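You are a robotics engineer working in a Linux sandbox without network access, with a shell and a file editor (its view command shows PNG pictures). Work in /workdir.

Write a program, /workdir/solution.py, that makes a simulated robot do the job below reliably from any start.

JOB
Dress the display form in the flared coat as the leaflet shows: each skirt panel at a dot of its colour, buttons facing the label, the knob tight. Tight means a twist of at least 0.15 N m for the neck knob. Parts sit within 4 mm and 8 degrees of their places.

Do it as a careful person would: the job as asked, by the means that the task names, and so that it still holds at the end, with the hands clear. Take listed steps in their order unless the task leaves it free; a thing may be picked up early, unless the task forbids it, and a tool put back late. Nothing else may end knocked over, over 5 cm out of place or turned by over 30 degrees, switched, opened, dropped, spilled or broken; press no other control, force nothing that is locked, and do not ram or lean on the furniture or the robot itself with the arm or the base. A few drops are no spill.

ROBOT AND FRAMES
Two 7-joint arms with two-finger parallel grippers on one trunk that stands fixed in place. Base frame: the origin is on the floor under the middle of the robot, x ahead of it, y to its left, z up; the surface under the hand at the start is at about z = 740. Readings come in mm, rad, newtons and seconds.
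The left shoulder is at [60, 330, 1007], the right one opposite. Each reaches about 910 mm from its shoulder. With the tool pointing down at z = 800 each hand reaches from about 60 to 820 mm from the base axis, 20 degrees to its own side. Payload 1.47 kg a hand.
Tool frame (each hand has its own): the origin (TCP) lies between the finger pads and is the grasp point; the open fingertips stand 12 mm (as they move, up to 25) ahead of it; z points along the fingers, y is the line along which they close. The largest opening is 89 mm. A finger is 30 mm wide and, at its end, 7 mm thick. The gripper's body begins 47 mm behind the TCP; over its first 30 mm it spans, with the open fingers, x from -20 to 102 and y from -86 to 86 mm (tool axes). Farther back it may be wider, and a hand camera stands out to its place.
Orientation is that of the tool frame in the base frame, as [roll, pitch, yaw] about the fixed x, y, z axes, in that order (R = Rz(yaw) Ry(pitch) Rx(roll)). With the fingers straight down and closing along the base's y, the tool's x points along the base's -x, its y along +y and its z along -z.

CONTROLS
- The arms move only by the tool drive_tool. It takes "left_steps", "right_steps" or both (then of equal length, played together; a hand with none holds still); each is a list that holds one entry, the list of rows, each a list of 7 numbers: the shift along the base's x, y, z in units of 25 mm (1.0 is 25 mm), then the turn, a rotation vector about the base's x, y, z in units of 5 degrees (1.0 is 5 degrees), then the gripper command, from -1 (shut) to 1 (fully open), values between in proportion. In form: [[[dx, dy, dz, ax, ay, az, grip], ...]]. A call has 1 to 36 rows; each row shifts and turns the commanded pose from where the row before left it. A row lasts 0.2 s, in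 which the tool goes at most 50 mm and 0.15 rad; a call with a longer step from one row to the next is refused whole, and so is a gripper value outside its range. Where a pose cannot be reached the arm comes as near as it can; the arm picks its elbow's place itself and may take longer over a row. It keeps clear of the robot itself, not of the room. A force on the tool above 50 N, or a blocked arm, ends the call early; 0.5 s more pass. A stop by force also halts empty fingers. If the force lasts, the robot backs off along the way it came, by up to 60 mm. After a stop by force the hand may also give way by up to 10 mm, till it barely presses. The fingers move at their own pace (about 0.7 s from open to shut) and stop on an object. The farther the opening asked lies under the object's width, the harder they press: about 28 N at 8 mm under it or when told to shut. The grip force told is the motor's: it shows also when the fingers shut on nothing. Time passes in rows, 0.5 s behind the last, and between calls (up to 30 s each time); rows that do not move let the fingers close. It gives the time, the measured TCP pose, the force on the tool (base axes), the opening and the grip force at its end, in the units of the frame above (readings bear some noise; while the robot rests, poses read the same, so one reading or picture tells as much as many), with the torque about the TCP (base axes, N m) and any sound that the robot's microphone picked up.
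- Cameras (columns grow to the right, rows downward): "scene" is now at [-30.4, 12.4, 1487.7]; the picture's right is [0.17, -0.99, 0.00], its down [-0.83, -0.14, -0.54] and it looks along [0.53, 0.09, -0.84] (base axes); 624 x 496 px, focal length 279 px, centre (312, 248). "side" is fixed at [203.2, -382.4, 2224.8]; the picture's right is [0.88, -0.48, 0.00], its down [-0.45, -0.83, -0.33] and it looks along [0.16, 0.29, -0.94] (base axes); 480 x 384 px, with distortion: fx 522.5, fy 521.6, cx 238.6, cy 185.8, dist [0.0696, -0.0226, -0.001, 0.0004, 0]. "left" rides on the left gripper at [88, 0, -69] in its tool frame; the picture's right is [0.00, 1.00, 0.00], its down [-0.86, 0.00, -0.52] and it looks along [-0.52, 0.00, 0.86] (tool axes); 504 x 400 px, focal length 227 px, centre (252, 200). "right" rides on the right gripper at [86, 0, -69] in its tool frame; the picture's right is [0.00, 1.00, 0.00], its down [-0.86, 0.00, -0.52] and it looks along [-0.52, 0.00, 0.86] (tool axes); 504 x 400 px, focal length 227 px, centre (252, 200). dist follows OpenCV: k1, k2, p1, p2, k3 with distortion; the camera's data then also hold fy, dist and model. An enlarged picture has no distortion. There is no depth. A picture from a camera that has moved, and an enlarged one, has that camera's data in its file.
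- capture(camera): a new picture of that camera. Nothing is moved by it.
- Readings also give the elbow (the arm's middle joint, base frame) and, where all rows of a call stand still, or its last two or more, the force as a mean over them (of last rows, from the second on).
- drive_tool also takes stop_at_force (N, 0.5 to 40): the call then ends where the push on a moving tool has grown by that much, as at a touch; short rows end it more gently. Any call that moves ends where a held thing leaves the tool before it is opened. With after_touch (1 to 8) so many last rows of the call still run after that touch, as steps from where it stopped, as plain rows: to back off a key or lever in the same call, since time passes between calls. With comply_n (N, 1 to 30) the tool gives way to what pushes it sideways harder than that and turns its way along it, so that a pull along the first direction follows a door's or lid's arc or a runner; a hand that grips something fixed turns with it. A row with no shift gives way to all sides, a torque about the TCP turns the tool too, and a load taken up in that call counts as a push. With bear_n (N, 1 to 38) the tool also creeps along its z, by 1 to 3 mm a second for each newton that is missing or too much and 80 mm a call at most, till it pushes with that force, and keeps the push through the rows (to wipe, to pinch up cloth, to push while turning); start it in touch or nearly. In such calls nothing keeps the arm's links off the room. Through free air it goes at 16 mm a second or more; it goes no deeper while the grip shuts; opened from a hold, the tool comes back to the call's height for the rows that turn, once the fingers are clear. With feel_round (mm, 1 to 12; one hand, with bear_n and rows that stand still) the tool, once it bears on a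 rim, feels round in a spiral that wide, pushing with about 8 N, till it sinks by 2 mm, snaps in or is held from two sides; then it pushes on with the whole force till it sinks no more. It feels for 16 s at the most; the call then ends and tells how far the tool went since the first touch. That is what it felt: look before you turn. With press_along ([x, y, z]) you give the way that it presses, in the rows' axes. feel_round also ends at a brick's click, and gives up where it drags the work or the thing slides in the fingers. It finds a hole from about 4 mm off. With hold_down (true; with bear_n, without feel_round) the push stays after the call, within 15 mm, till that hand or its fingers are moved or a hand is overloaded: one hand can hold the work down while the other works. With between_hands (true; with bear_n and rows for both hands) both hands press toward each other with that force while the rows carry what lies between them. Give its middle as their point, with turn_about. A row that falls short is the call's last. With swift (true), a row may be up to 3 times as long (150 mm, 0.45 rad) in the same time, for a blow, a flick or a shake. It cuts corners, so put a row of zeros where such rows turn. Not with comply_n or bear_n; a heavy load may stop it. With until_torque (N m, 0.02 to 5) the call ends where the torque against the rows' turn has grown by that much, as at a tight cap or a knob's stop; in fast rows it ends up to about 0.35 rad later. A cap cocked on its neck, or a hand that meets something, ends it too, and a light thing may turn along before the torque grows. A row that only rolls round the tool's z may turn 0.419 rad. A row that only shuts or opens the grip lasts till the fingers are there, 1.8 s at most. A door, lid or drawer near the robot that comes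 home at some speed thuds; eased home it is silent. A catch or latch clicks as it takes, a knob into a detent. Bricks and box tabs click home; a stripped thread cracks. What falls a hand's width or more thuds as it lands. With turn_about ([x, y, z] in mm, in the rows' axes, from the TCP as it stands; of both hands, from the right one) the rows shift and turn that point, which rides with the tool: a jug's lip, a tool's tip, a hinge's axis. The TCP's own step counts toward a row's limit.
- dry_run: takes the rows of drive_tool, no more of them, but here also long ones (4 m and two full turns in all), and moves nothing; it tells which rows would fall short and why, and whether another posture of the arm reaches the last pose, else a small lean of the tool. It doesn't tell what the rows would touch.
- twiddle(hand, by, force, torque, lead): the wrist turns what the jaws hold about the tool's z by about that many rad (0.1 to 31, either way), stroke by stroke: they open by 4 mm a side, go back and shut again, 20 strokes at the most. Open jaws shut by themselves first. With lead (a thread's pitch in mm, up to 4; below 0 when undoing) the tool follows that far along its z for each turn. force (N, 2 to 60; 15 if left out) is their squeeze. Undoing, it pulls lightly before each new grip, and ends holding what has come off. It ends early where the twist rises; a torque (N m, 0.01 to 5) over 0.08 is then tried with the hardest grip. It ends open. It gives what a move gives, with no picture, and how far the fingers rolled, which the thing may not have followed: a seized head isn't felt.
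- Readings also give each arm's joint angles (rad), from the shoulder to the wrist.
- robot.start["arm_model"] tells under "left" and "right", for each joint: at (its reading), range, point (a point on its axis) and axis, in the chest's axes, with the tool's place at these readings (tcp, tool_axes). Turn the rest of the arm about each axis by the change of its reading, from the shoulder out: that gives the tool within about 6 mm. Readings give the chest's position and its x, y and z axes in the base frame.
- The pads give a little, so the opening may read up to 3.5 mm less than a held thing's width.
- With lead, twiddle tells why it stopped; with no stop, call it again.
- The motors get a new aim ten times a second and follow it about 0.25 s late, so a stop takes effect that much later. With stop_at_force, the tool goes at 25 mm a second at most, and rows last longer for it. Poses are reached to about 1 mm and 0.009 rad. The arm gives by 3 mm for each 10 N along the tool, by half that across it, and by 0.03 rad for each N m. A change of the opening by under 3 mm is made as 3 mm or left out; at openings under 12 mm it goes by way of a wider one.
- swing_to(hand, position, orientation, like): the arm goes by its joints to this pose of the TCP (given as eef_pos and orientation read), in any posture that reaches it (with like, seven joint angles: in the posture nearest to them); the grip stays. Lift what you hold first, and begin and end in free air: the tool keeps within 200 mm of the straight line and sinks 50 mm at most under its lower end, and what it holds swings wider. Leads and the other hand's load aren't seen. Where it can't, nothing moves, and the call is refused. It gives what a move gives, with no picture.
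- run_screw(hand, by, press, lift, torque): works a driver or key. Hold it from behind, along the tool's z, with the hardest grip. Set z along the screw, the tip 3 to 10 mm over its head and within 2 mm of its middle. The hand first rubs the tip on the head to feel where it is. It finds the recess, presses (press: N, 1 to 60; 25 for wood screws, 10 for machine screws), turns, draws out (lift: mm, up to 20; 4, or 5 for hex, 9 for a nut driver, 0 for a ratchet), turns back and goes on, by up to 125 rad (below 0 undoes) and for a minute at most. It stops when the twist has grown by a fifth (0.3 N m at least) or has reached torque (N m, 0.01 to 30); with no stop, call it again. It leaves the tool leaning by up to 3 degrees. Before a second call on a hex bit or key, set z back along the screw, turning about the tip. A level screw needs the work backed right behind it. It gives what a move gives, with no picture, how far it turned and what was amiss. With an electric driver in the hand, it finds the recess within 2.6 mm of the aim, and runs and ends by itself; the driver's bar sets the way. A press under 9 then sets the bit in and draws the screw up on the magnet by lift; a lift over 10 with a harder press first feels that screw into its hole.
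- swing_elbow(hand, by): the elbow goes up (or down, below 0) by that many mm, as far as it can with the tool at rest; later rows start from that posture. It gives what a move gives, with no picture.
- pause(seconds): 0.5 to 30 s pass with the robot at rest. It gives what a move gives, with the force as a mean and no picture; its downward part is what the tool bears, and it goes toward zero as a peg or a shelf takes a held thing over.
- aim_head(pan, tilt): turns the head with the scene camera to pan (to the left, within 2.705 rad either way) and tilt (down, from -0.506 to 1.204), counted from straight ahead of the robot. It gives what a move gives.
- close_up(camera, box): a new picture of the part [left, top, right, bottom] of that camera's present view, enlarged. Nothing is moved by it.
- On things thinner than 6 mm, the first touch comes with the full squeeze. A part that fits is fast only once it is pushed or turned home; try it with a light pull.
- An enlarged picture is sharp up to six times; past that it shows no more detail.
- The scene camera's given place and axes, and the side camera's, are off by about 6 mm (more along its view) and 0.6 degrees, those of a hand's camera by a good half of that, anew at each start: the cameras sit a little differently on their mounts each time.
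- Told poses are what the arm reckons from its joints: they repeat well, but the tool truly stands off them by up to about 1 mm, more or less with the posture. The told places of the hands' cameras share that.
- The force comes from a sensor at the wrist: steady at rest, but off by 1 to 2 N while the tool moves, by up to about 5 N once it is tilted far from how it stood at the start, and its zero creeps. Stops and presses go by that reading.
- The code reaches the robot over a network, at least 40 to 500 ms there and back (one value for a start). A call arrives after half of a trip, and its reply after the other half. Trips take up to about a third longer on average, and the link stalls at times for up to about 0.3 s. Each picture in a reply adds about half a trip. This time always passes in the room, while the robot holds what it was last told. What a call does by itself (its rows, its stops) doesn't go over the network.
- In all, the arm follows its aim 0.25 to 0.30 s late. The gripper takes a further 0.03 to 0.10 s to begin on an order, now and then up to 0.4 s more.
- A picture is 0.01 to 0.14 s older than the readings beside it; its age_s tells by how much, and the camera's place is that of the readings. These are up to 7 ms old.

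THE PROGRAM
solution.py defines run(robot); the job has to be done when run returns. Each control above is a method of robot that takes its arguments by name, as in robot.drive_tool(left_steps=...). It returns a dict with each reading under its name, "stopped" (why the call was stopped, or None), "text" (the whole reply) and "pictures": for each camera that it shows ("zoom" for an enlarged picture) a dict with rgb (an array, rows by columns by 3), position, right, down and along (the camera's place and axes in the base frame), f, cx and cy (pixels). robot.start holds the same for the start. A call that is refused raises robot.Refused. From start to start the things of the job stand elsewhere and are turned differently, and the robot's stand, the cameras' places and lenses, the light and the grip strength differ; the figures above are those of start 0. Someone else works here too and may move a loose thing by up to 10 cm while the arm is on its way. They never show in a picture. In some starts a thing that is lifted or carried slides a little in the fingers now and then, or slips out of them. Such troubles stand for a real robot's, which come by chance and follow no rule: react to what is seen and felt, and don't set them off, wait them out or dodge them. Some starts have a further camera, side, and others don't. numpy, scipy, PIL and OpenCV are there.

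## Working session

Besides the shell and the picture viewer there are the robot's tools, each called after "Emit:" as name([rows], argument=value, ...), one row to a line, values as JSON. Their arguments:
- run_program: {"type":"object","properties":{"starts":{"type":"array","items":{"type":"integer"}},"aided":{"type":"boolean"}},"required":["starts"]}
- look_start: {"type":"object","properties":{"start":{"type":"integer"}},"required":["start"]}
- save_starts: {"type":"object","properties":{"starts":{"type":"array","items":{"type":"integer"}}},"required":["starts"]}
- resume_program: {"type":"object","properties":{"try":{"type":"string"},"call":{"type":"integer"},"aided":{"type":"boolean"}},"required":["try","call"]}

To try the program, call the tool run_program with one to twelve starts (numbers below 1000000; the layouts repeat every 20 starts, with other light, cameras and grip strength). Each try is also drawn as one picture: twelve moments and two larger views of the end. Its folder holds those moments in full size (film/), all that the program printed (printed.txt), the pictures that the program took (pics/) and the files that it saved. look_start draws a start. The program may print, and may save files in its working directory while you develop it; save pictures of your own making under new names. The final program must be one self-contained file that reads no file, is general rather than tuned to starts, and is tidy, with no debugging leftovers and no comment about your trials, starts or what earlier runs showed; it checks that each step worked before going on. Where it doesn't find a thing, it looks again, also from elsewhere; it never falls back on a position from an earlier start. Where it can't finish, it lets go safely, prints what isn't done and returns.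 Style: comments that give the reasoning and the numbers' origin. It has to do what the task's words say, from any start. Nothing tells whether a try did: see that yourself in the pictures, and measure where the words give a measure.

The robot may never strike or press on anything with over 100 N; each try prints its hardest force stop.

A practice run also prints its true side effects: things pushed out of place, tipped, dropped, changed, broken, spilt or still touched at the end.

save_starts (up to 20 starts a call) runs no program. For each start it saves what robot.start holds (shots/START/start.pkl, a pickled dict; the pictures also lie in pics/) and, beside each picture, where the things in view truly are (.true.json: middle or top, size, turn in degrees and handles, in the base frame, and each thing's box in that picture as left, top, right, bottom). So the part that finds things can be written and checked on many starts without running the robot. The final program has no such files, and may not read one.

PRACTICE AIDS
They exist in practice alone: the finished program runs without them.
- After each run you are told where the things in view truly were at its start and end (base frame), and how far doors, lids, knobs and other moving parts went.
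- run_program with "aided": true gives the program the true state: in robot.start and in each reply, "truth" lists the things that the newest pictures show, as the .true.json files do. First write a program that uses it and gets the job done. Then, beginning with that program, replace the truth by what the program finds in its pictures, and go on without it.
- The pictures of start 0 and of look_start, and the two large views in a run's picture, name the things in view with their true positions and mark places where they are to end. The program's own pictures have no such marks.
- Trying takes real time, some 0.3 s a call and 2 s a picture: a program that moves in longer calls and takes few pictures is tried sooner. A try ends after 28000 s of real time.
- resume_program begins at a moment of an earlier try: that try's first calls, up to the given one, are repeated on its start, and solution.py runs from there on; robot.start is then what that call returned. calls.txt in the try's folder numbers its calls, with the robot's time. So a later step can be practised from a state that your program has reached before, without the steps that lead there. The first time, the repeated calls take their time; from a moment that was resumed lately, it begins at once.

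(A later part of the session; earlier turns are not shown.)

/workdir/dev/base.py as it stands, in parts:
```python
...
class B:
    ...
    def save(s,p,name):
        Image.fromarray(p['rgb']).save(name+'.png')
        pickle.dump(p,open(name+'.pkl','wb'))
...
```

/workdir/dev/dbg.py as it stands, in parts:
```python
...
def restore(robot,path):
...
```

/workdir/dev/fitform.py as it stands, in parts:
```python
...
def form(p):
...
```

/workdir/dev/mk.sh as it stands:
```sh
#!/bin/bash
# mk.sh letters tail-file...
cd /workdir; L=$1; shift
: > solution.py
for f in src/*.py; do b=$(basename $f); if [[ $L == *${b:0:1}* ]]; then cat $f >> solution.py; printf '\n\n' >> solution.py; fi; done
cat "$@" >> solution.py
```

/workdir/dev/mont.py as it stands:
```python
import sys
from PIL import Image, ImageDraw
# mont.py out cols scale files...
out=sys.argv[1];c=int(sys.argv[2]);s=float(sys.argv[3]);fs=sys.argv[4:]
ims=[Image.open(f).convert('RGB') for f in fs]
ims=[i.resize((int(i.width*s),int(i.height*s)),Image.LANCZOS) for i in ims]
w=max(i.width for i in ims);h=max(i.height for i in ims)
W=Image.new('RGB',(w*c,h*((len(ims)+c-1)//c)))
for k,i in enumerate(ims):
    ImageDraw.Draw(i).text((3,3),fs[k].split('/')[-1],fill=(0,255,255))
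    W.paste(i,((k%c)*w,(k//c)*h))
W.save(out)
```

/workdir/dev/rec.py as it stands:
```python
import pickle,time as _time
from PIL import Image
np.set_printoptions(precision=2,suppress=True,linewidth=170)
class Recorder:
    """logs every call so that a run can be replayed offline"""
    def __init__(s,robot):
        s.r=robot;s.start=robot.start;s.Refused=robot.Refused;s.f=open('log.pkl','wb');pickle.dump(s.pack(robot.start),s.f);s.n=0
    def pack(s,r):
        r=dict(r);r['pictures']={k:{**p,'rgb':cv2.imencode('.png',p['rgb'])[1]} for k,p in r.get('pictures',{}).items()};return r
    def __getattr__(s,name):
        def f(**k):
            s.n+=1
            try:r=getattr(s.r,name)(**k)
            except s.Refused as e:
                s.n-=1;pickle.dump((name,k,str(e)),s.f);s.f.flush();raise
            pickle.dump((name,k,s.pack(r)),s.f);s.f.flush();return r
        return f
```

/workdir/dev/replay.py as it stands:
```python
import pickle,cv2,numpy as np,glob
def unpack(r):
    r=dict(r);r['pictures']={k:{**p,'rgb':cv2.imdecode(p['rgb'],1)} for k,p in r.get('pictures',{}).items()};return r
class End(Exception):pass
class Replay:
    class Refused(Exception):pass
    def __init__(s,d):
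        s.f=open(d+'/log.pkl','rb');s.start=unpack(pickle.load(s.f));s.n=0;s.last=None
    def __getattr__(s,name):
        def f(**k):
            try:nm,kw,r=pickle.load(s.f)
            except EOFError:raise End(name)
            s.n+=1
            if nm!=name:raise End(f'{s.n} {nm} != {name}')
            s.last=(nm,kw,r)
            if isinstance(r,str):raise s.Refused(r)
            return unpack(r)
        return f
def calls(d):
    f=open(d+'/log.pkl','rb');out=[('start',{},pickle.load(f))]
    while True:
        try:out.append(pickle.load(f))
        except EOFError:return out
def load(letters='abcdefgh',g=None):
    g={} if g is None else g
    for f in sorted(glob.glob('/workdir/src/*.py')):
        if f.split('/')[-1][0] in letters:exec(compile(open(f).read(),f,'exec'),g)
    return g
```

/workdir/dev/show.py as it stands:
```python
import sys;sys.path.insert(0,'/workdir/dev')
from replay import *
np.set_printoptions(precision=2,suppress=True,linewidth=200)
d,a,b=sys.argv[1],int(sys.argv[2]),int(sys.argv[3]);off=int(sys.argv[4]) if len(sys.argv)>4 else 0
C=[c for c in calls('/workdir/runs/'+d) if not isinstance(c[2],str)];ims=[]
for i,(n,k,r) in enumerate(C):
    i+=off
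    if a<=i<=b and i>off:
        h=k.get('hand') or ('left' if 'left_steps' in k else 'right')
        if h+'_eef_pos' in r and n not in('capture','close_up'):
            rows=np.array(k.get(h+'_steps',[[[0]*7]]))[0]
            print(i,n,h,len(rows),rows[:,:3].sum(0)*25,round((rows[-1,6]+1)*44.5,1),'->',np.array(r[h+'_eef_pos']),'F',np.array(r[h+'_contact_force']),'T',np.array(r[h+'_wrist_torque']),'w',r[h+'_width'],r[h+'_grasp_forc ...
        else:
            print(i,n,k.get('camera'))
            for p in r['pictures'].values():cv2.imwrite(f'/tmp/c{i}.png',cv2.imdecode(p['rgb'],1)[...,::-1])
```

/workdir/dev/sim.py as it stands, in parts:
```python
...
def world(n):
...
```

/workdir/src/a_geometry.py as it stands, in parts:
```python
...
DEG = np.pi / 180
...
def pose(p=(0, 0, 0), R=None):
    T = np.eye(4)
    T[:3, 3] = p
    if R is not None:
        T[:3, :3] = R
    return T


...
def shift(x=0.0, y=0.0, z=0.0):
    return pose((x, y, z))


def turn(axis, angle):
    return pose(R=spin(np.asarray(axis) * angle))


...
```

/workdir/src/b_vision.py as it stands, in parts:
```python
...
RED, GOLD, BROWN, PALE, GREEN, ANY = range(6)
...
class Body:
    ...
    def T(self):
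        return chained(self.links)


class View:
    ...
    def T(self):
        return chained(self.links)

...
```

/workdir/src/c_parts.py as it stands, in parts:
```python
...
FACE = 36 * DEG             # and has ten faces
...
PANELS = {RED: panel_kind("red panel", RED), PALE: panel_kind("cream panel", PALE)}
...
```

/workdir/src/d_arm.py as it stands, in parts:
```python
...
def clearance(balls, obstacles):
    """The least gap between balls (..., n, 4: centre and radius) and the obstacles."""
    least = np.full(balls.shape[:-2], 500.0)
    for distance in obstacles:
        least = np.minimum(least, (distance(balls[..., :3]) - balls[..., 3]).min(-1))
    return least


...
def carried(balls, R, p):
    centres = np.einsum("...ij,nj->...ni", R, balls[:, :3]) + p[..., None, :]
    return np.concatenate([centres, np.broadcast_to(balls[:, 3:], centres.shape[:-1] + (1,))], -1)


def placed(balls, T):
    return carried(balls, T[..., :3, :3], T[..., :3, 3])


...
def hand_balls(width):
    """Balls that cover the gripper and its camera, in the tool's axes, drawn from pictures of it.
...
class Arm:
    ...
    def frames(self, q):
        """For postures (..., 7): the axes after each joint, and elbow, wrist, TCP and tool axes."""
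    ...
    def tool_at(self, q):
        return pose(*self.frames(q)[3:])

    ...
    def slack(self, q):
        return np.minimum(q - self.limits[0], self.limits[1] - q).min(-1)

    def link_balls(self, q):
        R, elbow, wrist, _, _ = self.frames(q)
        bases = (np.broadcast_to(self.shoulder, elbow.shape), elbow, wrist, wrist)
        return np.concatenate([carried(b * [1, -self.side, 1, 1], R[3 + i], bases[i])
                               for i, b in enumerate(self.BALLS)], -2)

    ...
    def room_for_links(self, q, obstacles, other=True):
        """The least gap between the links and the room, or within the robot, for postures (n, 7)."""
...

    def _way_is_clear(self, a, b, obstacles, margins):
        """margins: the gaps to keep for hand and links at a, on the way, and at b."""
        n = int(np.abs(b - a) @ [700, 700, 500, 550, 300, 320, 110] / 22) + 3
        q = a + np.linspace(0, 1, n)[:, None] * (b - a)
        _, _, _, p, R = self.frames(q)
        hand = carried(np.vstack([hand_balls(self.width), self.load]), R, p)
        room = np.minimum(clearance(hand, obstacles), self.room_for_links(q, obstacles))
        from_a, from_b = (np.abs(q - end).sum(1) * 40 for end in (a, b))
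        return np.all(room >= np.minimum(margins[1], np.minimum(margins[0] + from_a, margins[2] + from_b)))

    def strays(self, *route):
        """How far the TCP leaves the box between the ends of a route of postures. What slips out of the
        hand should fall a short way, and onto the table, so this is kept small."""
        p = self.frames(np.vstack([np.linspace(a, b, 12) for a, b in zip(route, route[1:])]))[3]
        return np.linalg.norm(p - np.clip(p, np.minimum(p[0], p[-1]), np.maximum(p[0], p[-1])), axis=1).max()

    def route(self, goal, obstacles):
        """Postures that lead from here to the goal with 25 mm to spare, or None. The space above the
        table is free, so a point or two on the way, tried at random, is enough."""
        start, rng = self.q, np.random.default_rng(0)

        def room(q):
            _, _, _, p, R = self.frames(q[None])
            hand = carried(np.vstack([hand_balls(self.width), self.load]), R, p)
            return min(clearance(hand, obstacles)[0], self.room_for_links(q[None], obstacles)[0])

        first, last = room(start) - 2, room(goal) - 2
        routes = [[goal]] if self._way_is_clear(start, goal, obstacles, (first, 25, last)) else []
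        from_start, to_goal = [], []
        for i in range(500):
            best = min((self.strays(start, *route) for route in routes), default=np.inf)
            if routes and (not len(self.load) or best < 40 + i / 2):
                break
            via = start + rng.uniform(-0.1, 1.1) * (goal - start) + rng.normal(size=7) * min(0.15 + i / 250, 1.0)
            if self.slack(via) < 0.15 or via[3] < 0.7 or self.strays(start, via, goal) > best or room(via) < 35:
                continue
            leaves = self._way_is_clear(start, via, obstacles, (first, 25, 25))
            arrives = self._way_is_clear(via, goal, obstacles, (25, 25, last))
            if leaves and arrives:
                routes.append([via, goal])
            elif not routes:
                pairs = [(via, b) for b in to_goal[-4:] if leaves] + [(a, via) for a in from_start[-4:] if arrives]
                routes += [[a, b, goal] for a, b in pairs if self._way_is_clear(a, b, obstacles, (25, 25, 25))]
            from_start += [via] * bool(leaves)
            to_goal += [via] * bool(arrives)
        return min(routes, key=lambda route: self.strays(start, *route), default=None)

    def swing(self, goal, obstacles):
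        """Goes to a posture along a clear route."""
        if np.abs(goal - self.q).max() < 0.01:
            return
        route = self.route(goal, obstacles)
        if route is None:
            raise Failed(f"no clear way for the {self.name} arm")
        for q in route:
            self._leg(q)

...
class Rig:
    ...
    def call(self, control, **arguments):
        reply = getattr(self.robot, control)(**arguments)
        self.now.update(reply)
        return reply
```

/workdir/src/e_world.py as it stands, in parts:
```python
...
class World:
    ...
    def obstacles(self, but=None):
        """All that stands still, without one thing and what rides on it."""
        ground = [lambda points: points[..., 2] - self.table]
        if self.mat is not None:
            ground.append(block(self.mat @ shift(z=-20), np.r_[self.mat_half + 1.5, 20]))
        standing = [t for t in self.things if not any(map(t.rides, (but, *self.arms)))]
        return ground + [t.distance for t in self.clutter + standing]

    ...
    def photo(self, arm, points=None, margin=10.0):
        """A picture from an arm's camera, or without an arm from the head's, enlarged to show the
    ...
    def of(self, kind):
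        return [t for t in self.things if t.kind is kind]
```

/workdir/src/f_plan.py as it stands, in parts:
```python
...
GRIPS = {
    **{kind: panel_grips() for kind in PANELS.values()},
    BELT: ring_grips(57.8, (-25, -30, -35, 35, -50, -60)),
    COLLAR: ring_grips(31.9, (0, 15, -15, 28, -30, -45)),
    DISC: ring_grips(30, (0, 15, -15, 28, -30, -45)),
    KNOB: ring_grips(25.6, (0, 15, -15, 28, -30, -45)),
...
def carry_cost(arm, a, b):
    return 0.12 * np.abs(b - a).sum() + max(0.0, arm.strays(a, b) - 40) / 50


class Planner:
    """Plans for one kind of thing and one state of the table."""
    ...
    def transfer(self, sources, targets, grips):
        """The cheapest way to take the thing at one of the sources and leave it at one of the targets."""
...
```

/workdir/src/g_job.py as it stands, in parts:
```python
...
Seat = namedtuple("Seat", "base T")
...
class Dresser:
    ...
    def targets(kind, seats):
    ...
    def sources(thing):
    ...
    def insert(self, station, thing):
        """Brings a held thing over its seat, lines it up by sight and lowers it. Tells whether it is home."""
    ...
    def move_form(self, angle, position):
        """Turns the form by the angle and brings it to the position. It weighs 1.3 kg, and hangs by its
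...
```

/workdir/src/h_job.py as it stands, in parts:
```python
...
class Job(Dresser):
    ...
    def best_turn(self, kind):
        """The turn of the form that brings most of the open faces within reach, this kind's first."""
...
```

View /tmp/a.png

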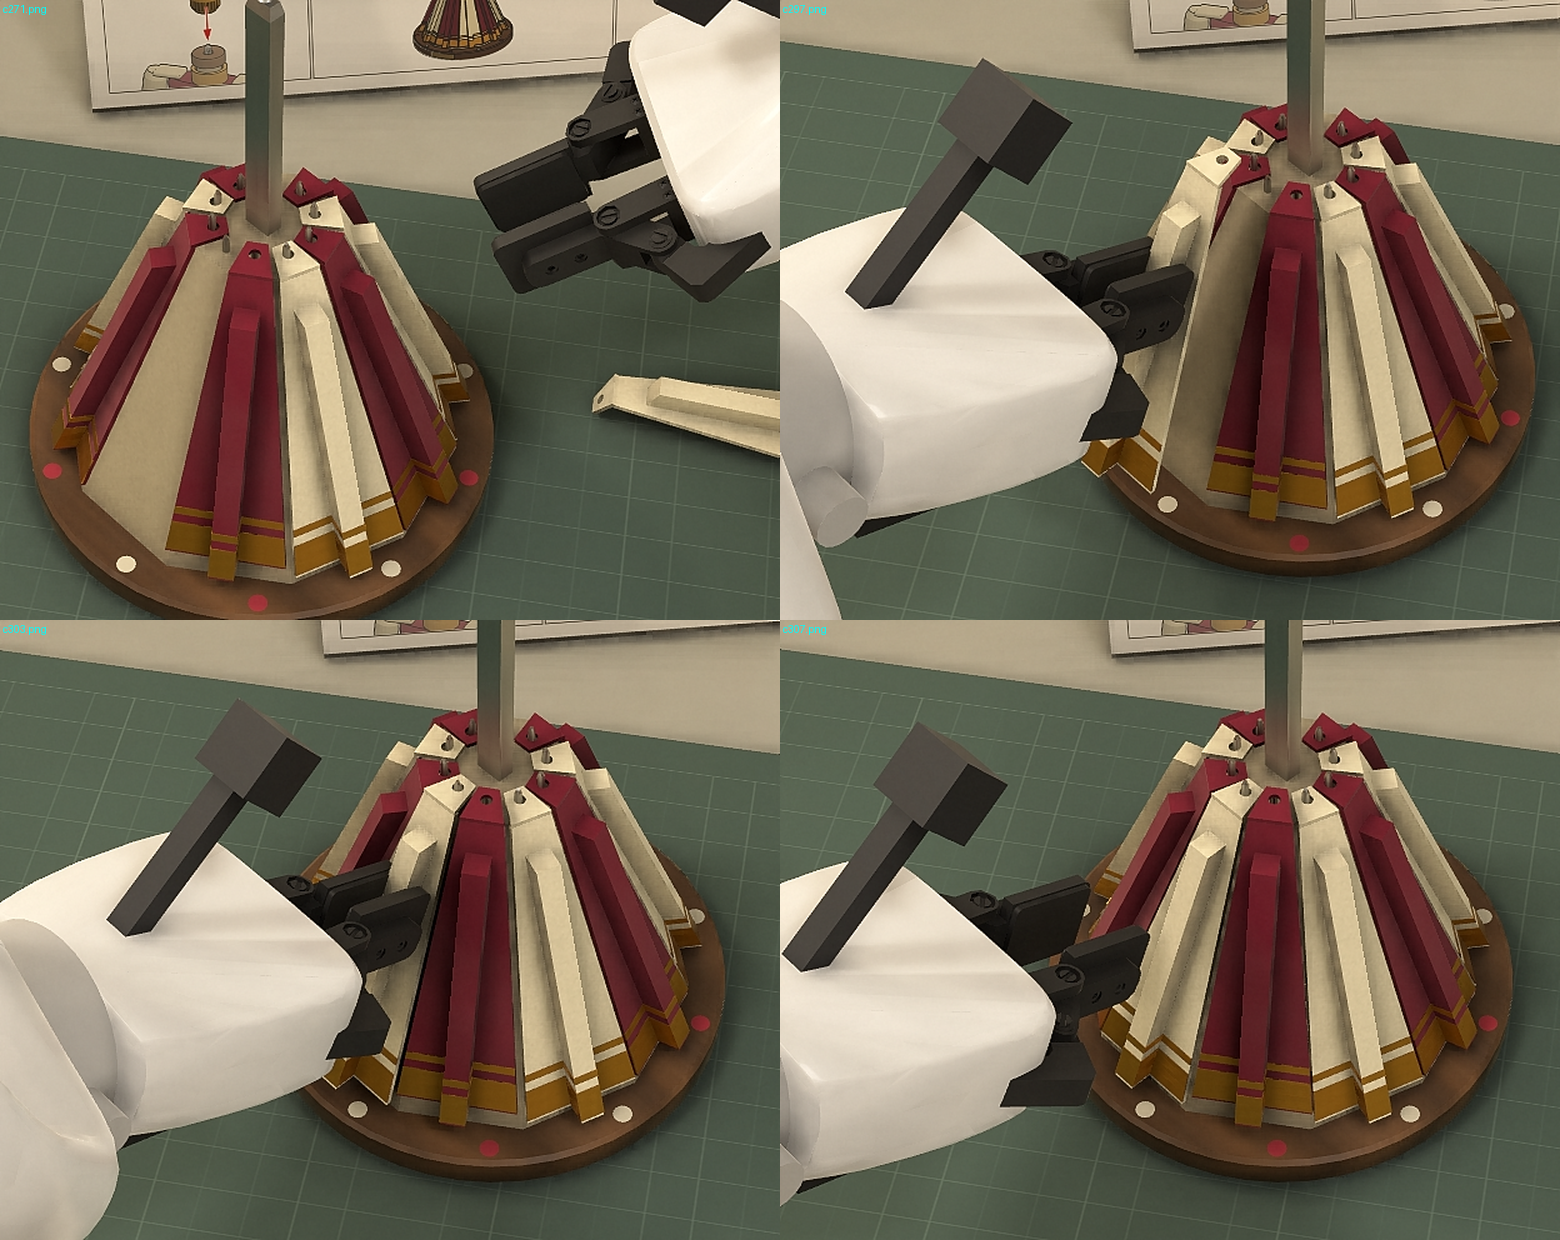

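```bash
cd /workdir; python dev/show.py 014_start0 236 243 127 | cut -c1-180; ls runs/015_start0/film; python - <<'E'
from PIL import Image
import glob
fs=sorted(glob.glob('/workdir/runs/015_start0/film/*'))
ims=[Image.open(f) for f in fs];print([i.size for i in ims][:3])
W=Image.new('RGB',(1600,800))
for k,i in enumerate(ims[4:12]):
    w,h=i.size;W.paste(i.crop((int(w*.42),int(h*.33),int(w*.6),int(h*.56))).resize((400,400),Image.LANCZOS),((k%4)*400,(k//4)*400))
W.save('/tmp/b.png')
E
python dev/mont.py /tmp/a.png 2 1.2 /tmp/c261.png /tmp/c260.png runs/014_start0/o0243_inspect.jpg runs/014_start0/o0222_inspect.jpg
```

```text
236 close_up left
237 drive_tool left 3 [ 18.56  14.29 -16.83] 1.1 -> [451.8  66.  873.5] F [-0.1 -1.2 -0.4] T [ 0.12 -0.06  0.14] w 10.1 27.8 
238 close_up left
239 drive_tool left 11 [  0.1   -0.14 -11.25] 1.1 -> [451.7  66.6 862.1] F [ 0.4 -0.8 -0.4] T [ 0.08 -0.03  0.13] w 10.1 27.3 
240 close_up left
241 drive_tool left 1 [0. 0. 0.] 24.1 -> [451.7  66.7 862.2] F [ 0.4 -0.9 -0.4] T [ 0.11 -0.04  0.15] w 23.9 0.1 
242 drive_tool left 5 [-32.11 -23.52  20.99] 24.1 -> [419.2  43.  883.6] F [ 0.4 -1.4 -0.4] T [ 0.14 -0.03  0.19] w 23.9 0.1 
243 close_up left
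00_194s.png
01_205s.png
02_231s.png
03_244s.png
04_272s.png
05_287s.png
06_320s.png
07_337s.png
08_376s.png
09_399s.png
10_446s.png
11_451s.png
[(640, 400), (640, 400), (640, 400)]
```

View /tmp/b.png

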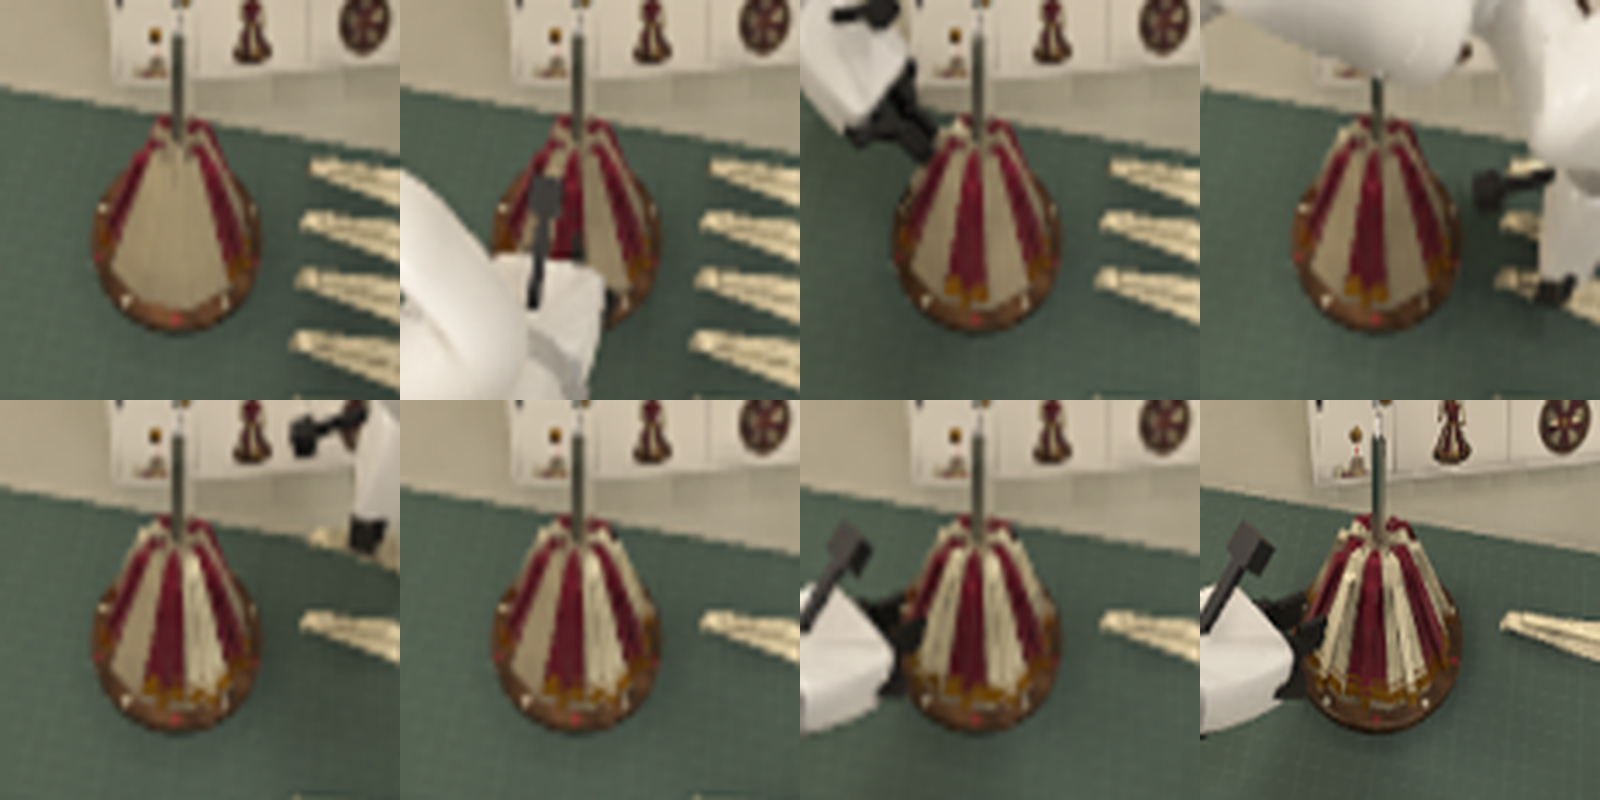

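```bash
cd /workdir; cat > /tmp/t.py <<'E'
import sys
def run(robot):
    robot=Recorder(robot);d=restore(robot,'/workdir/runs/014_start0/ck0243.pkl');w=d.world
    f=open('/workdir/runs/015_start0/log.pkl','rb');pickle.load(f)
    for i in range(4):
        d.world.photo(None,w.form.corners,10)
        n,k,r=pickle.load(f);d.rig.call(n,**k)
    d.world.photo(None,w.form.corners,10)
E
dev/mk.sh abcdefgh dev/rec.py dev/dbg.py /tmp/t.py
```

```text
(no output)
```

Emit:
resume_program(try="runs/014_start0", call=243)

```text
start 0: the program ran to its end; ended at 362 s after 9 calls; force stops 0; side effects: none; picture: runs/016_start0/film.png
truly, at the start (base frame, mm): skirt panel middle [358.0, 323.0, 755.0], turned 180.0 degrees; skirt panel middle [424.0, 323.0, 755.0], turned 180.0 degrees; skirt panel middle [490.0, 323.0, 755.0], turned 180.0 degrees; skirt panel middle [556.0, 323.0, 755.0], turned 180.0 degrees; skirt panel middle [622.0, 323.0, 755.0], turned 180.0 degrees; skirt panel middle [358.0, -103.0, 755.0], turned 0.0 degrees; skirt panel middle [424.0, -103.0, 755.0], turned 0.0 degrees; skirt panel middle [490.0, -103.0, 755.0], turned 0.0 degrees; skirt panel middle [556.0, -103.0, 755.0], turned 0.0 degrees; skirt panel middle [622.0, -103.0, 755.0], turned 0.0 degrees; coat sleeve middle [570.0, 507.0, 816.0], turned 90.0 degrees; coat sleeve middle [570.0, 443.0, 816.0], turned -90.0 degrees; waist belt middle [320.0, -313.0, 754.0], turned -35.0 degrees; coat bodice middle [337.0, 472.0, 799.0], turned 92.0 degrees; stand collar middle [644.0, -308.0, 755.0], turned -28.0 degrees; neck disc middle [530.0, -305.0, 753.0], turned -5.0 degrees
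truly, at the end (base frame, mm): skirt panel middle [494.0, 159.0, 830.0], turned -162.0 degrees; skirt panel middle [553.0, 141.0, 831.0], turned 126.0 degrees; skirt panel middle [495.0, 60.0, 830.0], turned -18.0 degrees; skirt panel middle [554.0, 80.0, 830.0], turned 54.0 degrees; skirt panel middle [457.0, 110.0, 837.0], turned -90.0 degrees; skirt panel middle [358.0, -103.0, 755.0], turned 0.0 degrees; skirt panel middle [526.0, 160.0, 830.0], turned 162.0 degrees; skirt panel middle [469.0, 79.0, 830.0], turned -54.0 degrees; skirt panel middle [556.0, -103.0, 755.0], turned 0.0 degrees; skirt panel middle [622.0, -103.0, 755.0], turned 0.0 degrees; coat sleeve middle [570.0, 506.0, 816.0], turned 90.0 degrees; coat sleeve middle [570.0, 443.0, 816.0], turned -90.0 degrees; waist belt middle [320.0, -313.0, 754.0], turned -35.0 degrees; coat bodice middle [337.0, 472.0, 799.0], turned 92.0 degrees; stand collar middle [644.0, -308.0, 755.0], turned -28.0 degrees; neck disc middle [530.0, -305.0, 753.0], turned -5.0 degrees
```

```bash
cd /workdir; python dev/show.py 016_start0 244 260 243 | cut -c1-180;python dev/mont.py /tmp/a.png 3 0.85 /tmp/c244.png /tmp/c246.png /tmp/c248.png /tmp/c250.png /tmp/c252.png runs/014_start0/o0243_inspect.jpg
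```

```text
244 close_up scene
245 swing_to left 1 [0 0 0] 44.5 -> [436.3  27.9 953.6] F [ 0.3 -0.8 -0.3] T [ 0.09 -0.04  0.13] w 23.9 0.0 
246 close_up scene
247 swing_to left 1 [0 0 0] 44.5 -> [ 397.5  216.7 1318.9] F [-0.5 -0.3  0. ] T [ 0.06 -0.08  0.03] w 23.9 0.1 
248 close_up scene
249 swing_to left 1 [0 0 0] 44.5 -> [ 198.9  699.9 1149.4] F [ 0.2 -0.4  0. ] T [0.05 0.02 0.  ] w 23.9 0.0 
250 close_up scene
251 drive_tool right 1 [0. 0. 0.] 24.1 -> [ 199.6 -700.2 1149.9] F [-0.8  0.6  0.7] T [-0.08 -0.1   0.01] w 24.9 0.1 
252 close_up scene
```

View /tmp/a.png

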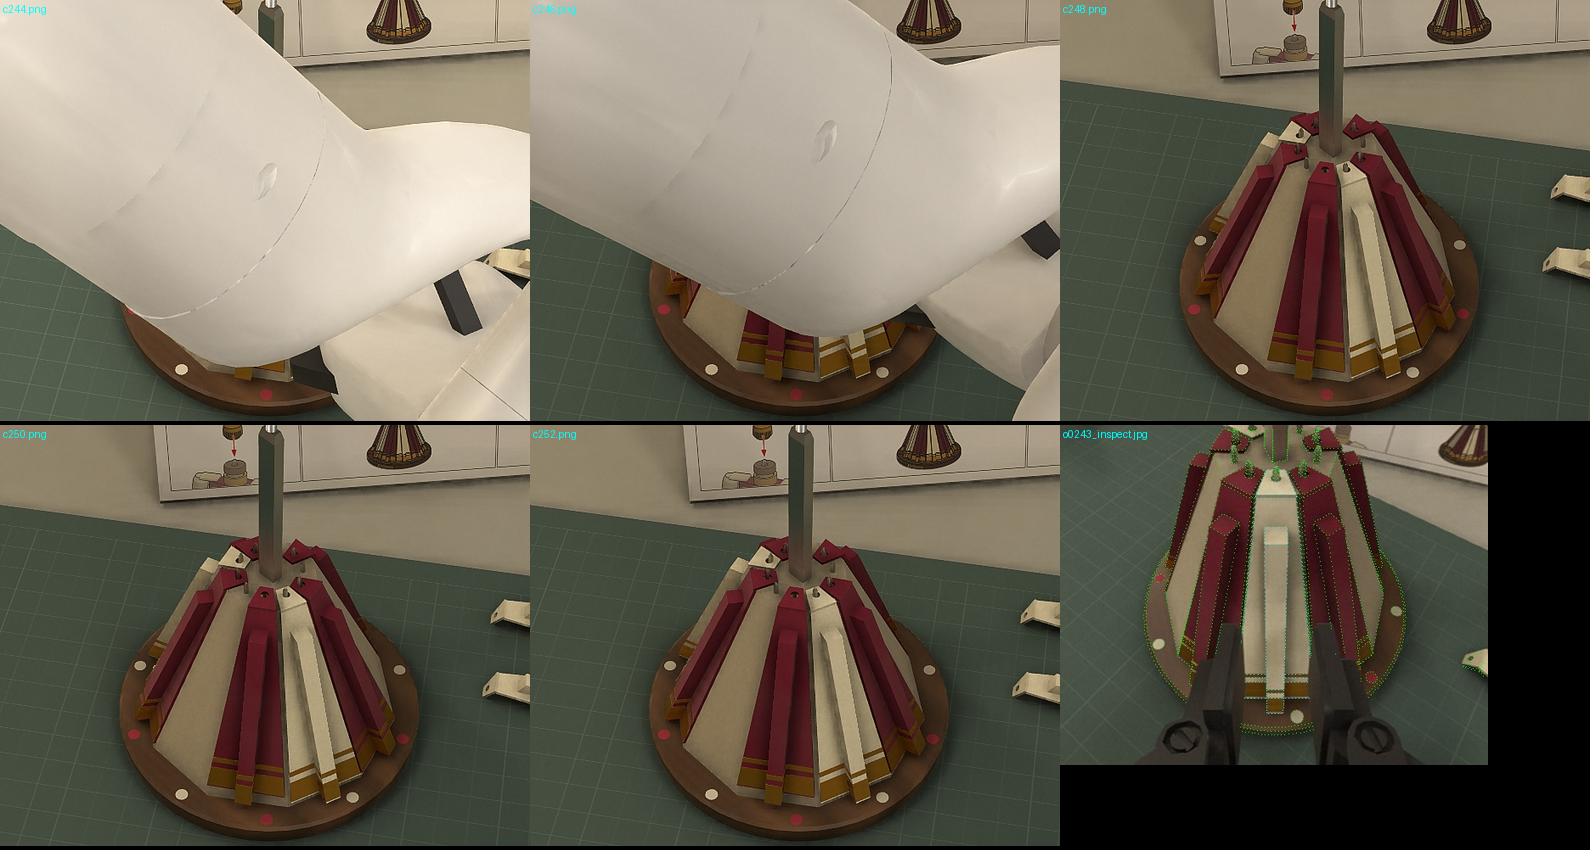

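```bash
cd /workdir; cat > solution.py <<'E'
def run(robot):
    robot.capture(camera="left")
E
```

```text
(no output)
```

Emit:
resume_program(try="runs/014_start0", call=238)

```text
start 0: the program ran to its end; ended at 349 s after 1 calls; force stops 0; side effects: form gore is still touched; picture: runs/017_start0/film.png
truly, at the start (base frame, mm): skirt panel middle [358.0, 323.0, 755.0], turned 180.0 degrees; skirt panel middle [424.0, 323.0, 755.0], turned 180.0 degrees; skirt panel middle [490.0, 323.0, 755.0], turned 180.0 degrees; skirt panel middle [556.0, 323.0, 755.0], turned 180.0 degrees; skirt panel middle [622.0, 323.0, 755.0], turned 180.0 degrees; skirt panel middle [358.0, -103.0, 755.0], turned 0.0 degrees; skirt panel middle [424.0, -103.0, 755.0], turned 0.0 degrees; skirt panel middle [490.0, -103.0, 755.0], turned 0.0 degrees; skirt panel middle [556.0, -103.0, 755.0], turned 0.0 degrees; skirt panel middle [622.0, -103.0, 755.0], turned 0.0 degrees; coat sleeve middle [570.0, 507.0, 816.0], turned 90.0 degrees; coat sleeve middle [570.0, 443.0, 816.0], turned -90.0 degrees; waist belt middle [320.0, -313.0, 754.0], turned -35.0 degrees; coat bodice middle [337.0, 472.0, 799.0], turned 92.0 degrees; stand collar middle [644.0, -308.0, 755.0], turned -28.0 degrees; neck disc middle [530.0, -305.0, 753.0], turned -5.0 degrees
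truly, at the end (base frame, mm): skirt panel middle [494.0, 159.0, 837.0], turned -162.0 degrees; skirt panel middle [553.0, 141.0, 831.0], turned 126.0 degrees; skirt panel middle [495.0, 60.0, 830.0], turned -18.0 degrees; skirt panel middle [554.0, 80.0, 830.0], turned 54.0 degrees; skirt panel middle [456.0, 108.0, 836.0], turned -90.0 degrees; skirt panel middle [358.0, -103.0, 755.0], turned 0.0 degrees; skirt panel middle [526.0, 160.0, 837.0], turned 161.0 degrees; skirt panel middle [466.0, 77.0, 847.0], turned -54.0 degrees; skirt panel middle [556.0, -103.0, 755.0], turned 0.0 degrees; skirt panel middle [622.0, -103.0, 755.0], turned 0.0 degrees; coat sleeve middle [570.0, 506.0, 816.0], turned 90.0 degrees; coat sleeve middle [570.0, 443.0, 816.0], turned -90.0 degrees; waist belt middle [320.0, -313.0, 754.0], turned -35.0 degrees; coat bodice middle [337.0, 472.0, 799.0], turned 92.0 degrees; stand collar middle [644.0, -308.0, 755.0], turned -28.0 degrees; neck disc middle [530.0, -305.0, 753.0], turned -5.0 degrees
```

```bash
cd /workdir; cat > dev/off.py <<'E'
"""offline world from a checkpoint"""
import sys,subprocess,types,pickle,glob
sys.path.insert(0,'/workdir/dev')
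src=''.join(open(f).read()+'\n\n' for f in sorted(glob.glob('/workdir/src/*.py')))+open('/workdir/dev/rec.py').read()+open('/workdir/dev/dbg.py').read()
open('/tmp/all.py','w').write(src);exec(compile(src,'/tmp/all.py','exec'))
class Dummy:
    start={};Refused=KeyError
def ck(path):
    return restore(Dummy(),path if path[0]=='/' else '/workdir/runs/'+path)
E
cat > /tmp/r.py <<'E'
from off import *
import time
d=ck('015_start0/ck0307.pkl');w=d.world;d.home=pose(w.form.T[:3,3])@turn(Z,np.pi)
t=time.time();a=d.best_turn(PANELS[PALE]);print(a/DEG,time.time()-t)
def take(st):
    arm=st.arm;print(arm.name,arm.q,st.q_back,st.cost);t=time.time()
    r=arm.route(st.q_back,w.obstacles());print(r,time.time()-t)
    for q in (arm.q,st.q_back):print(arm.room_for_links(q[None],w.obstacles()),clearance(placed(hand_balls(arm.width),arm.tool_at(q)),w.obstacles()))
    raise SystemExit
d.take=take
d.move_form(a,d.home[:3,3])
E
PYTHONPATH=dev python /tmp/r.py
```

```text
Traceback (most recent call last):
  File "/tmp/r.py", line 1, in <module>
    from off import *
  File "/workdir/dev/off.py", line 5, in <module>
    open('/tmp/all.py','w').write(src);exec(compile(src,'/tmp/all.py','exec'))
                                       ~~~~^^^^^^^^^^^^^^^^^^^^^^^^^^^^^^^^^^^
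  File "/tmp/all.py", line 3, in <module>
    import cv2
ModuleNotFoundError: No module named 'cv2'
```

```bash
cd /workdir; echo $PYTHONPATH; cp /tmp/r.py dev/r.py; python dev/r.py
```

```text
-144.13133871171692 1.2937204837799072
left [-0.36 -0.47  0.76  2.96  2.59  0.76 -2.54] [-0.67  0.96  1.87  1.58 -0.93  1.81  2.03] 0.0
None 6.203079462051392
[11.17] 32.38404205647339
[93.89] 25.168671024537034
```

```bash
cd /workdir; cat dev/sim.py; python - <<'E'
p='src/d_arm.py';s=open(p).read()
old=s[s.index("    def _way_is_clear(self"):s.index("    def strays(self")]
s=s.replace(old,'''    def room(self, q, obstacles):
        """The least gap for the whole arm and its load. The robot guards against itself as well, so
        less room is asked for there."""
        _, _, _, p, R = self.frames(q)
        hand = carried(np.vstack([hand_balls(self.width), self.load]), R, p)
        return np.min([clearance(hand, obstacles), clearance(self.link_balls(q), obstacles),
                       self.room_for_links(q, []) + 15], 0)

''')
old=s[s.index("    def route(self, goal"):s.index("    def swing(self")]
s=s.replace(old,'''    def route(self, goal, obstacles):
        """Postures that lead from here to the goal with 25 mm to spare, except near the ends, or None.
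        Postures picked at random are joined to those that can be reached from either end."""
        ends, rng = np.array([self.q, goal]), np.random.default_rng(0)
        margins = self.room(ends, obstacles) - 2

        def clear(a, b):
            q = np.linspace(a, b, int(np.abs(b - a) @ [700, 700, 500, 550, 300, 320, 110] / 22) + 3)
            needed = np.minimum((margins + 40 * np.abs(q[:, None] - ends).sum(2)).min(1), 25)
            return all(np.all(self.room(q[k::3], obstacles) >= needed[k::3]) for k in (1, 0, 2))

        trees, best, least = [[[end]] for end in ends], None, np.inf
        if clear(*ends):
            best, least = list(ends), self.strays(*ends)
        for i in range(1500):
            if best and (not len(self.load) or least < 40 + i / 3):
                break
            via = ends[0] + rng.uniform(-0.1, 1.1) * (goal - ends[0]) + rng.normal(size=7) * min(0.15 + i / 300, 1.0)
            if i % 3 == 2:
                via = trees[i % 2][rng.integers(len(trees[i % 2]))][-1] + 0.3 * rng.normal(size=7)
            if self.slack(via) < 0.1 or via[3] < 0.6 or self.strays(ends[0], via, goal) > least or self.room(via[None], obstacles) < 28:
                continue
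            halves = []
            for tree in trees:
                nearest = min(tree, key=lambda way: np.abs(way[-1] - via).sum())
                for way in tree[:1] + [nearest] * (nearest is not tree[0]):
                    if clear(way[-1], via):
                        halves.append(way)
                        tree.append(way + [via])
                        break
            if len(halves) == 2 and self.strays(*(route := halves[0] + [via] + halves[1][::-1])) < least:
                best, least = route, self.strays(*route)
        return best and best[1:]

''')
open(p,'w').write(s)
E
python dev/r.py
```

```text
# offline worlds from the saved truth
exec(open('/workdir/dev/tools.py').read());load_src(globals(),'ef')
import json,time
class Fake:
    def __init__(s,n):s.start=pickle.load(open(f'/workdir/shots/{n}/start.pkl','rb'))
def truth(n):
    T={}
    for f in glob.glob(f'/workdir/shots/{n}/pics/*.true.json'):
        for t in json.load(open(f))['things']:T[(t['name'],*t['centre'])]=t
    return list(T.values())
def world(n):
    w=World(Rig(Fake(n)));tr=truth(n)
    P=np.array([t['centre'] for t in tr if 'panel' in t['name']]);F=np.array([round((P[:,0].min()+152-10)/50)*50+10,(P[:,1].min()+P[:,1].max())/2])
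    w.mat=shift(F[0]-20,F[1],749);w.mat_half=np.array([178.5,438.5])
    w.form=Thing(FORM,shift(*F,765)@turn(Z,np.pi));w.things=[w.form];w.faces={RED:range(0,10,2),PALE:range(1,10,2)}
    for c,s in((RED,1),(PALE,-1)):
        for k in range(5):
            K=PANELS[c];R=K.rests[0];d=-apply(R,(0,0,0))[:2];yaw=s*np.pi/2-np.arctan2(d[1],d[0])
            w.things.append(Thing(K,shift(F[0]-152+66*k,F[1]+s*213,749)@turn(Z,yaw)@R))
    rack=Thing(RACK,shift(F[0]+60,F[1]+365,749));rack.shape=RACK.bulk;w.things+=[rack]+[Thing(SLEEVE,rack.T@h) for h in HOOKS]
    for t in tr:
        K={'waist belt':BELT,'coat bodice':BODICE,'stand collar':COLLAR,'neck disc':DISC}.get(t['name'])
        if K:
            c=t['centre'];T=shift(c[0],c[1],749)@turn(Z,(t['yaw']+(90 if K is BODICE else 0))*DEG)@K.rests[1 if t['tilt']>60 else 0]
            if t['tilt']<60:
                m=apply(T,K.middle);o=unit([w.beyond_mat(m+d)-w.beyond_mat(m) for d in np.eye(3)]);T=pose(m)@turn(np.cross(Z,o),t['tilt']*DEG)@pose(-m)@T
            w.things.append(Thing(K,w.set_down(K,T)))
    w.clutter=[column(shift(F[0]+250,F[1]+430,740),85,45,75),block(shift(F[0]+260,F[1],860),np.array([60,300,120]))]
    return w,F
-144.13133871171692 1.1620335578918457
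left [-0.36 -0.47  0.76  2.96  2.59  0.76 -2.54] [-0.67  0.96  1.87  1.58 -0.93  1.81  2.03] 0.0
[array([ 0.33, -0.7 ,  0.94,  2.91,  2.76,  0.76, -2.7 ]), array([ 0.32, -0.51,  0.3 ,  2.84,  2.79,  0.63, -2.31]), array([-0.63,  0.99,  2.01,  1.97, -0.97,  1.92,  1.56]), array([-0.7 ,  0.77,  2.04,  1.34, -1.09,  1.93,  1.66]), array([-0.67,  0.96,  1.87,  1.58, -0.93,  1.81,  2.03])] 0.4348926544189453
[11.17] 32.38404205647339
[93.89] 25.168671024537034
```

```bash
cd /workdir; cat > dev/r.py <<'E'
exec(open('/workdir/dev/sim.py').read().replace("'ef'","'efgh'"))
Job.__init__=lambda s:None
for n in map(int,sys.argv[1:]):
    w,F=world(n);d=Job();d.world=w;d.missed=[];print(n,F)
    for c in (RED,PALE):
        kind=PANELS[c];pl=Planner(w,kind);src=[d.sources(t) for t in w.of(kind)]
        for k in (7,8,9,0,1,2,3):
            tg=d.targets(kind,[Seat(w.form,turn(Z,k*FACE)@shift(19.5,0,125))]);row=[]
            for s in src[::2]:
                p=pl.transfer(s,tg,GRIPS[kind])
                row.append('      --        ' if p is None else f'{p.take.arm.name[0]} {p.cost:4.1f}({p.leave.cost:3.1f},{carry_cost(p.take.arm,p.take.q_out,p.leave.q_out):3.1f})g{[i for i,g in enumerate(GRIPS[kind]) if g is p.take.grip][0]}')
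            print('  ',kind.name[:3],(180+36*k)%360,*row,sep='  ')
E
time python dev/r.py 0 17 1 2
```

```text
0 [510. 110.]Traceback (most recent call last):
  File "/workdir/dev/r.py", line 10, in <module>
    p=pl.transfer(s,tg,GRIPS[kind])
  File "/workdir/src/f_plan.py", line 113, in transfer
    for leave in self.stations(arm, grip, targets):
                 ~~~~~~~~~~~~~^^^^^^^^^^^^^^^^^^^^
  File "/workdir/src/f_plan.py", line 71, in stations
    self.known[arm, id(grip), id(stop)] = list(self._stations(arm, grip, stop)), grip, stop
                                          ~~~~^^^^^^^^^^^^^^^^^^^^^^^^^^^^^^^^^
  File "/workdir/src/f_plan.py", line 79, in _stations
    obstacles = self.world.obstacles(but=stop.thing)
  File "/workdir/src/e_world.py", line 68, in obstacles
    return ground + [t.distance for t in self.clutter + standing]
                     ^^^^^^^^^^
AttributeError: 'function' object has no attribute 'distance'

real	0m0.298s
user	0m0.451s
sys	0m0.052s
```

```bash
cd /workdir; sed -i 's|    w.clutter=\[column.*|    w.clutter=[Shape().loft(ring(85,740,at=(F[0]+250,F[1]+430),n=12),ring(45,815,at=(F[0]+250,F[1]+430),n=12)),Shape().box(F[0]+200,F[0]+320,F[1]-300,F[1]+300,740,980)]|' dev/sim.py; time python dev/r.py 0 17 1 2
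```

```text
0 [510. 110.]
    red  72  l  2.2(0.0,2.2)g0  l  0.6(0.0,0.6)g0  l  0.6(0.0,0.4)g0
    red  108  l  2.0(0.0,2.0)g0  l  0.5(0.0,0.5)g0  l  0.8(0.0,0.6)g0
    red  144  l  1.3(0.2,1.1)g0  l  1.3(0.2,1.1)g0  l  1.3(0.2,0.9)g0
    red  180  l  0.7(0.0,0.7)g0  l  0.8(0.0,0.8)g0  l  1.3(0.0,1.1)g0
    red  216  l  2.2(0.0,2.2)g0  l  1.0(0.0,1.0)g0  l  1.1(0.0,0.9)g0
    red  252  l  1.6(0.0,1.0)g1  l  1.5(0.3,1.1)g0  l  1.7(0.3,1.1)g0
    red  288  r  2.6(0.0,0.9)g1        --          l  2.4(0.3,0.8)g2
    cre  72  l  1.0(0.0,1.0)g0  l  0.9(0.0,0.9)g0  l  3.7(0.0,0.8)g8
    cre  108  l  1.3(0.0,1.3)g0  l  1.3(0.0,1.3)g0  l  4.2(0.0,1.4)g1
    cre  144  l  1.8(0.2,1.6)g0  r  2.2(1.2,1.0)g0  r  2.2(1.2,0.8)g0
    cre  180  r  0.8(0.0,0.8)g0  l  0.8(0.0,0.8)g0  r  1.2(0.2,0.8)g0
    cre  216  l  0.3(0.0,0.3)g0  l  0.3(0.0,0.3)g0  r  1.7(0.0,1.5)g0
    cre  252  r  0.3(0.0,0.3)g0  r  0.3(0.0,0.3)g0  r  0.8(0.0,0.6)g0
    cre  288  r  0.6(0.0,0.6)g0  r  0.4(0.0,0.4)g0  r  0.6(0.0,0.4)g0
17 [660.  10.]
    red  72  l  1.3(0.6,0.7)g0  l  1.1(0.6,0.5)g0  l  4.4(0.6,0.4)g0
    red  108  l  0.4(0.0,0.4)g0  l  0.4(0.0,0.4)g0  l  3.1(0.0,0.7)g4
    red  144  l  0.5(0.0,0.5)g0  l  0.5(0.0,0.5)g0  l  4.0(0.0,1.0)g7
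    red  180  l  0.8(0.0,0.8)g0  l  0.8(0.0,0.8)g0  l  3.6(0.0,1.2)g4
    red  216  l  1.4(0.1,1.3)g0  l  1.0(0.1,0.8)g0  l  4.4(0.6,1.0)g4
    red  252  r  2.1(0.0,1.1)g1        --                --        
    red  288  r  2.2(0.2,0.9)g1        --                --        
    cre  72  l  1.9(0.2,0.9)g1        --                --        
    cre  108  l  2.4(0.0,1.3)g0        --                --        
    cre  144  r  1.4(0.3,1.0)g0  r  1.1(0.3,0.8)g0  r  5.0(0.8,1.5)g4
    cre  180  r  0.8(0.0,0.8)g0  r  0.7(0.0,0.7)g0  r  4.2(0.3,1.2)g4
    cre  216  r  0.4(0.0,0.4)g0  r  0.5(0.0,0.5)g0  r  4.5(0.0,1.0)g7
    cre  252  r  0.5(0.0,0.5)g0  r  0.5(0.0,0.5)g0  r  3.5(0.0,0.7)g4
    cre  288  r  1.2(0.6,0.6)g0  r  1.0(0.6,0.5)g0  r  4.5(0.7,0.3)g7
1 [660. 160.]
    red  72  l  1.6(0.2,0.8)g1  l  1.4(0.2,0.5)g1  l  2.8(0.2,0.3)g1
    red  108  l  0.4(0.0,0.4)g0  l  0.3(0.0,0.3)g0  l  2.6(0.0,0.5)g0
    red  144  l  0.6(0.0,0.6)g0  l  0.5(0.0,0.5)g0  l  3.3(0.0,0.8)g0
    red  180  l  0.6(0.0,0.6)g0  l  0.8(0.0,0.8)g0  l  3.2(0.0,1.1)g0
    red  216  l  0.9(0.0,0.9)g0  l  0.8(0.0,0.8)g0  l  3.1(0.0,1.0)g0
    red  252  l  2.0(0.8,1.2)g0  l  1.7(0.7,1.0)g0  l  3.2(0.1,0.8)g1
    red  288        --                --                --        
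    cre  72  l  1.8(0.2,1.0)g1  l  2.7(0.2,0.8)g1        --        
    cre  108  l  1.0(0.0,1.0)g0  l  1.5(0.0,1.1)g0        --        
    cre  144  l  0.9(0.0,0.9)g0  l  2.2(0.0,1.7)g0        --        
    cre  180  l  0.6(0.0,0.6)g0  r  0.7(0.0,0.7)g0  r 11.1(2.4,2.0)g12
    cre  216  l  0.3(0.0,0.3)g0  r  0.5(0.0,0.5)g0        --        
    cre  252  r  0.4(0.0,0.4)g0  r  0.6(0.0,0.6)g0        --        
    cre  288  r  5.7(4.6,0.5)g1  r  5.6(4.6,0.4)g1        --        
2 [560. 110.]
    red  72  l  0.7(0.0,0.7)g0  l  0.4(0.0,0.4)g0  l  0.5(0.0,0.3)g0
    red  108  l  1.5(0.0,1.5)g0  l  0.4(0.0,0.4)g0  l  0.7(0.0,0.5)g0
    red  144  l  0.7(0.0,0.7)g0  l  0.7(0.0,0.7)g0  l  0.9(0.0,0.7)g0
    red  180  l  1.1(0.0,1.1)g0  l  0.7(0.0,0.7)g0  l  1.3(0.0,1.1)g0
    red  216  l  1.4(0.3,1.1)g0  l  0.8(0.0,0.8)g0  l  1.1(0.0,0.9)g0
    red  252  l  2.2(0.6,1.5)g0  l  1.8(0.6,1.1)g0  l  1.8(0.6,1.0)g0
    red  288  r  2.9(0.0,0.9)g1        --          l  3.4(0.2,0.8)g10
    cre  72  l  1.0(0.0,1.0)g0  l  0.9(0.0,0.9)g0  l 22.0(0.0,13.7)g1
    cre  108  l  1.0(0.0,1.0)g0  l  1.2(0.0,1.2)g0  l 20.6(0.0,12.3)g1
    cre  144  l  1.3(0.0,1.3)g0  l  1.8(0.0,1.8)g0  r  2.3(1.3,0.8)g0
    cre  180  r  0.9(0.0,0.9)g0  r  0.7(0.0,0.7)g0  r  1.0(0.0,0.8)g0
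    cre  216  l  0.3(0.0,0.3)g0  l  0.3(0.0,0.3)g0  r  0.9(0.0,0.7)g0
    cre  252  r  0.6(0.0,0.6)g0  r  0.4(0.0,0.4)g0  r  0.7(0.0,0.5)g0
    cre  288  r  0.7(0.0,0.7)g0  r  0.5(0.0,0.5)g0  r  0.5(0.0,0.3)g0
real	0m10.736s
user	0m10.908s
sys	0m0.028s
```

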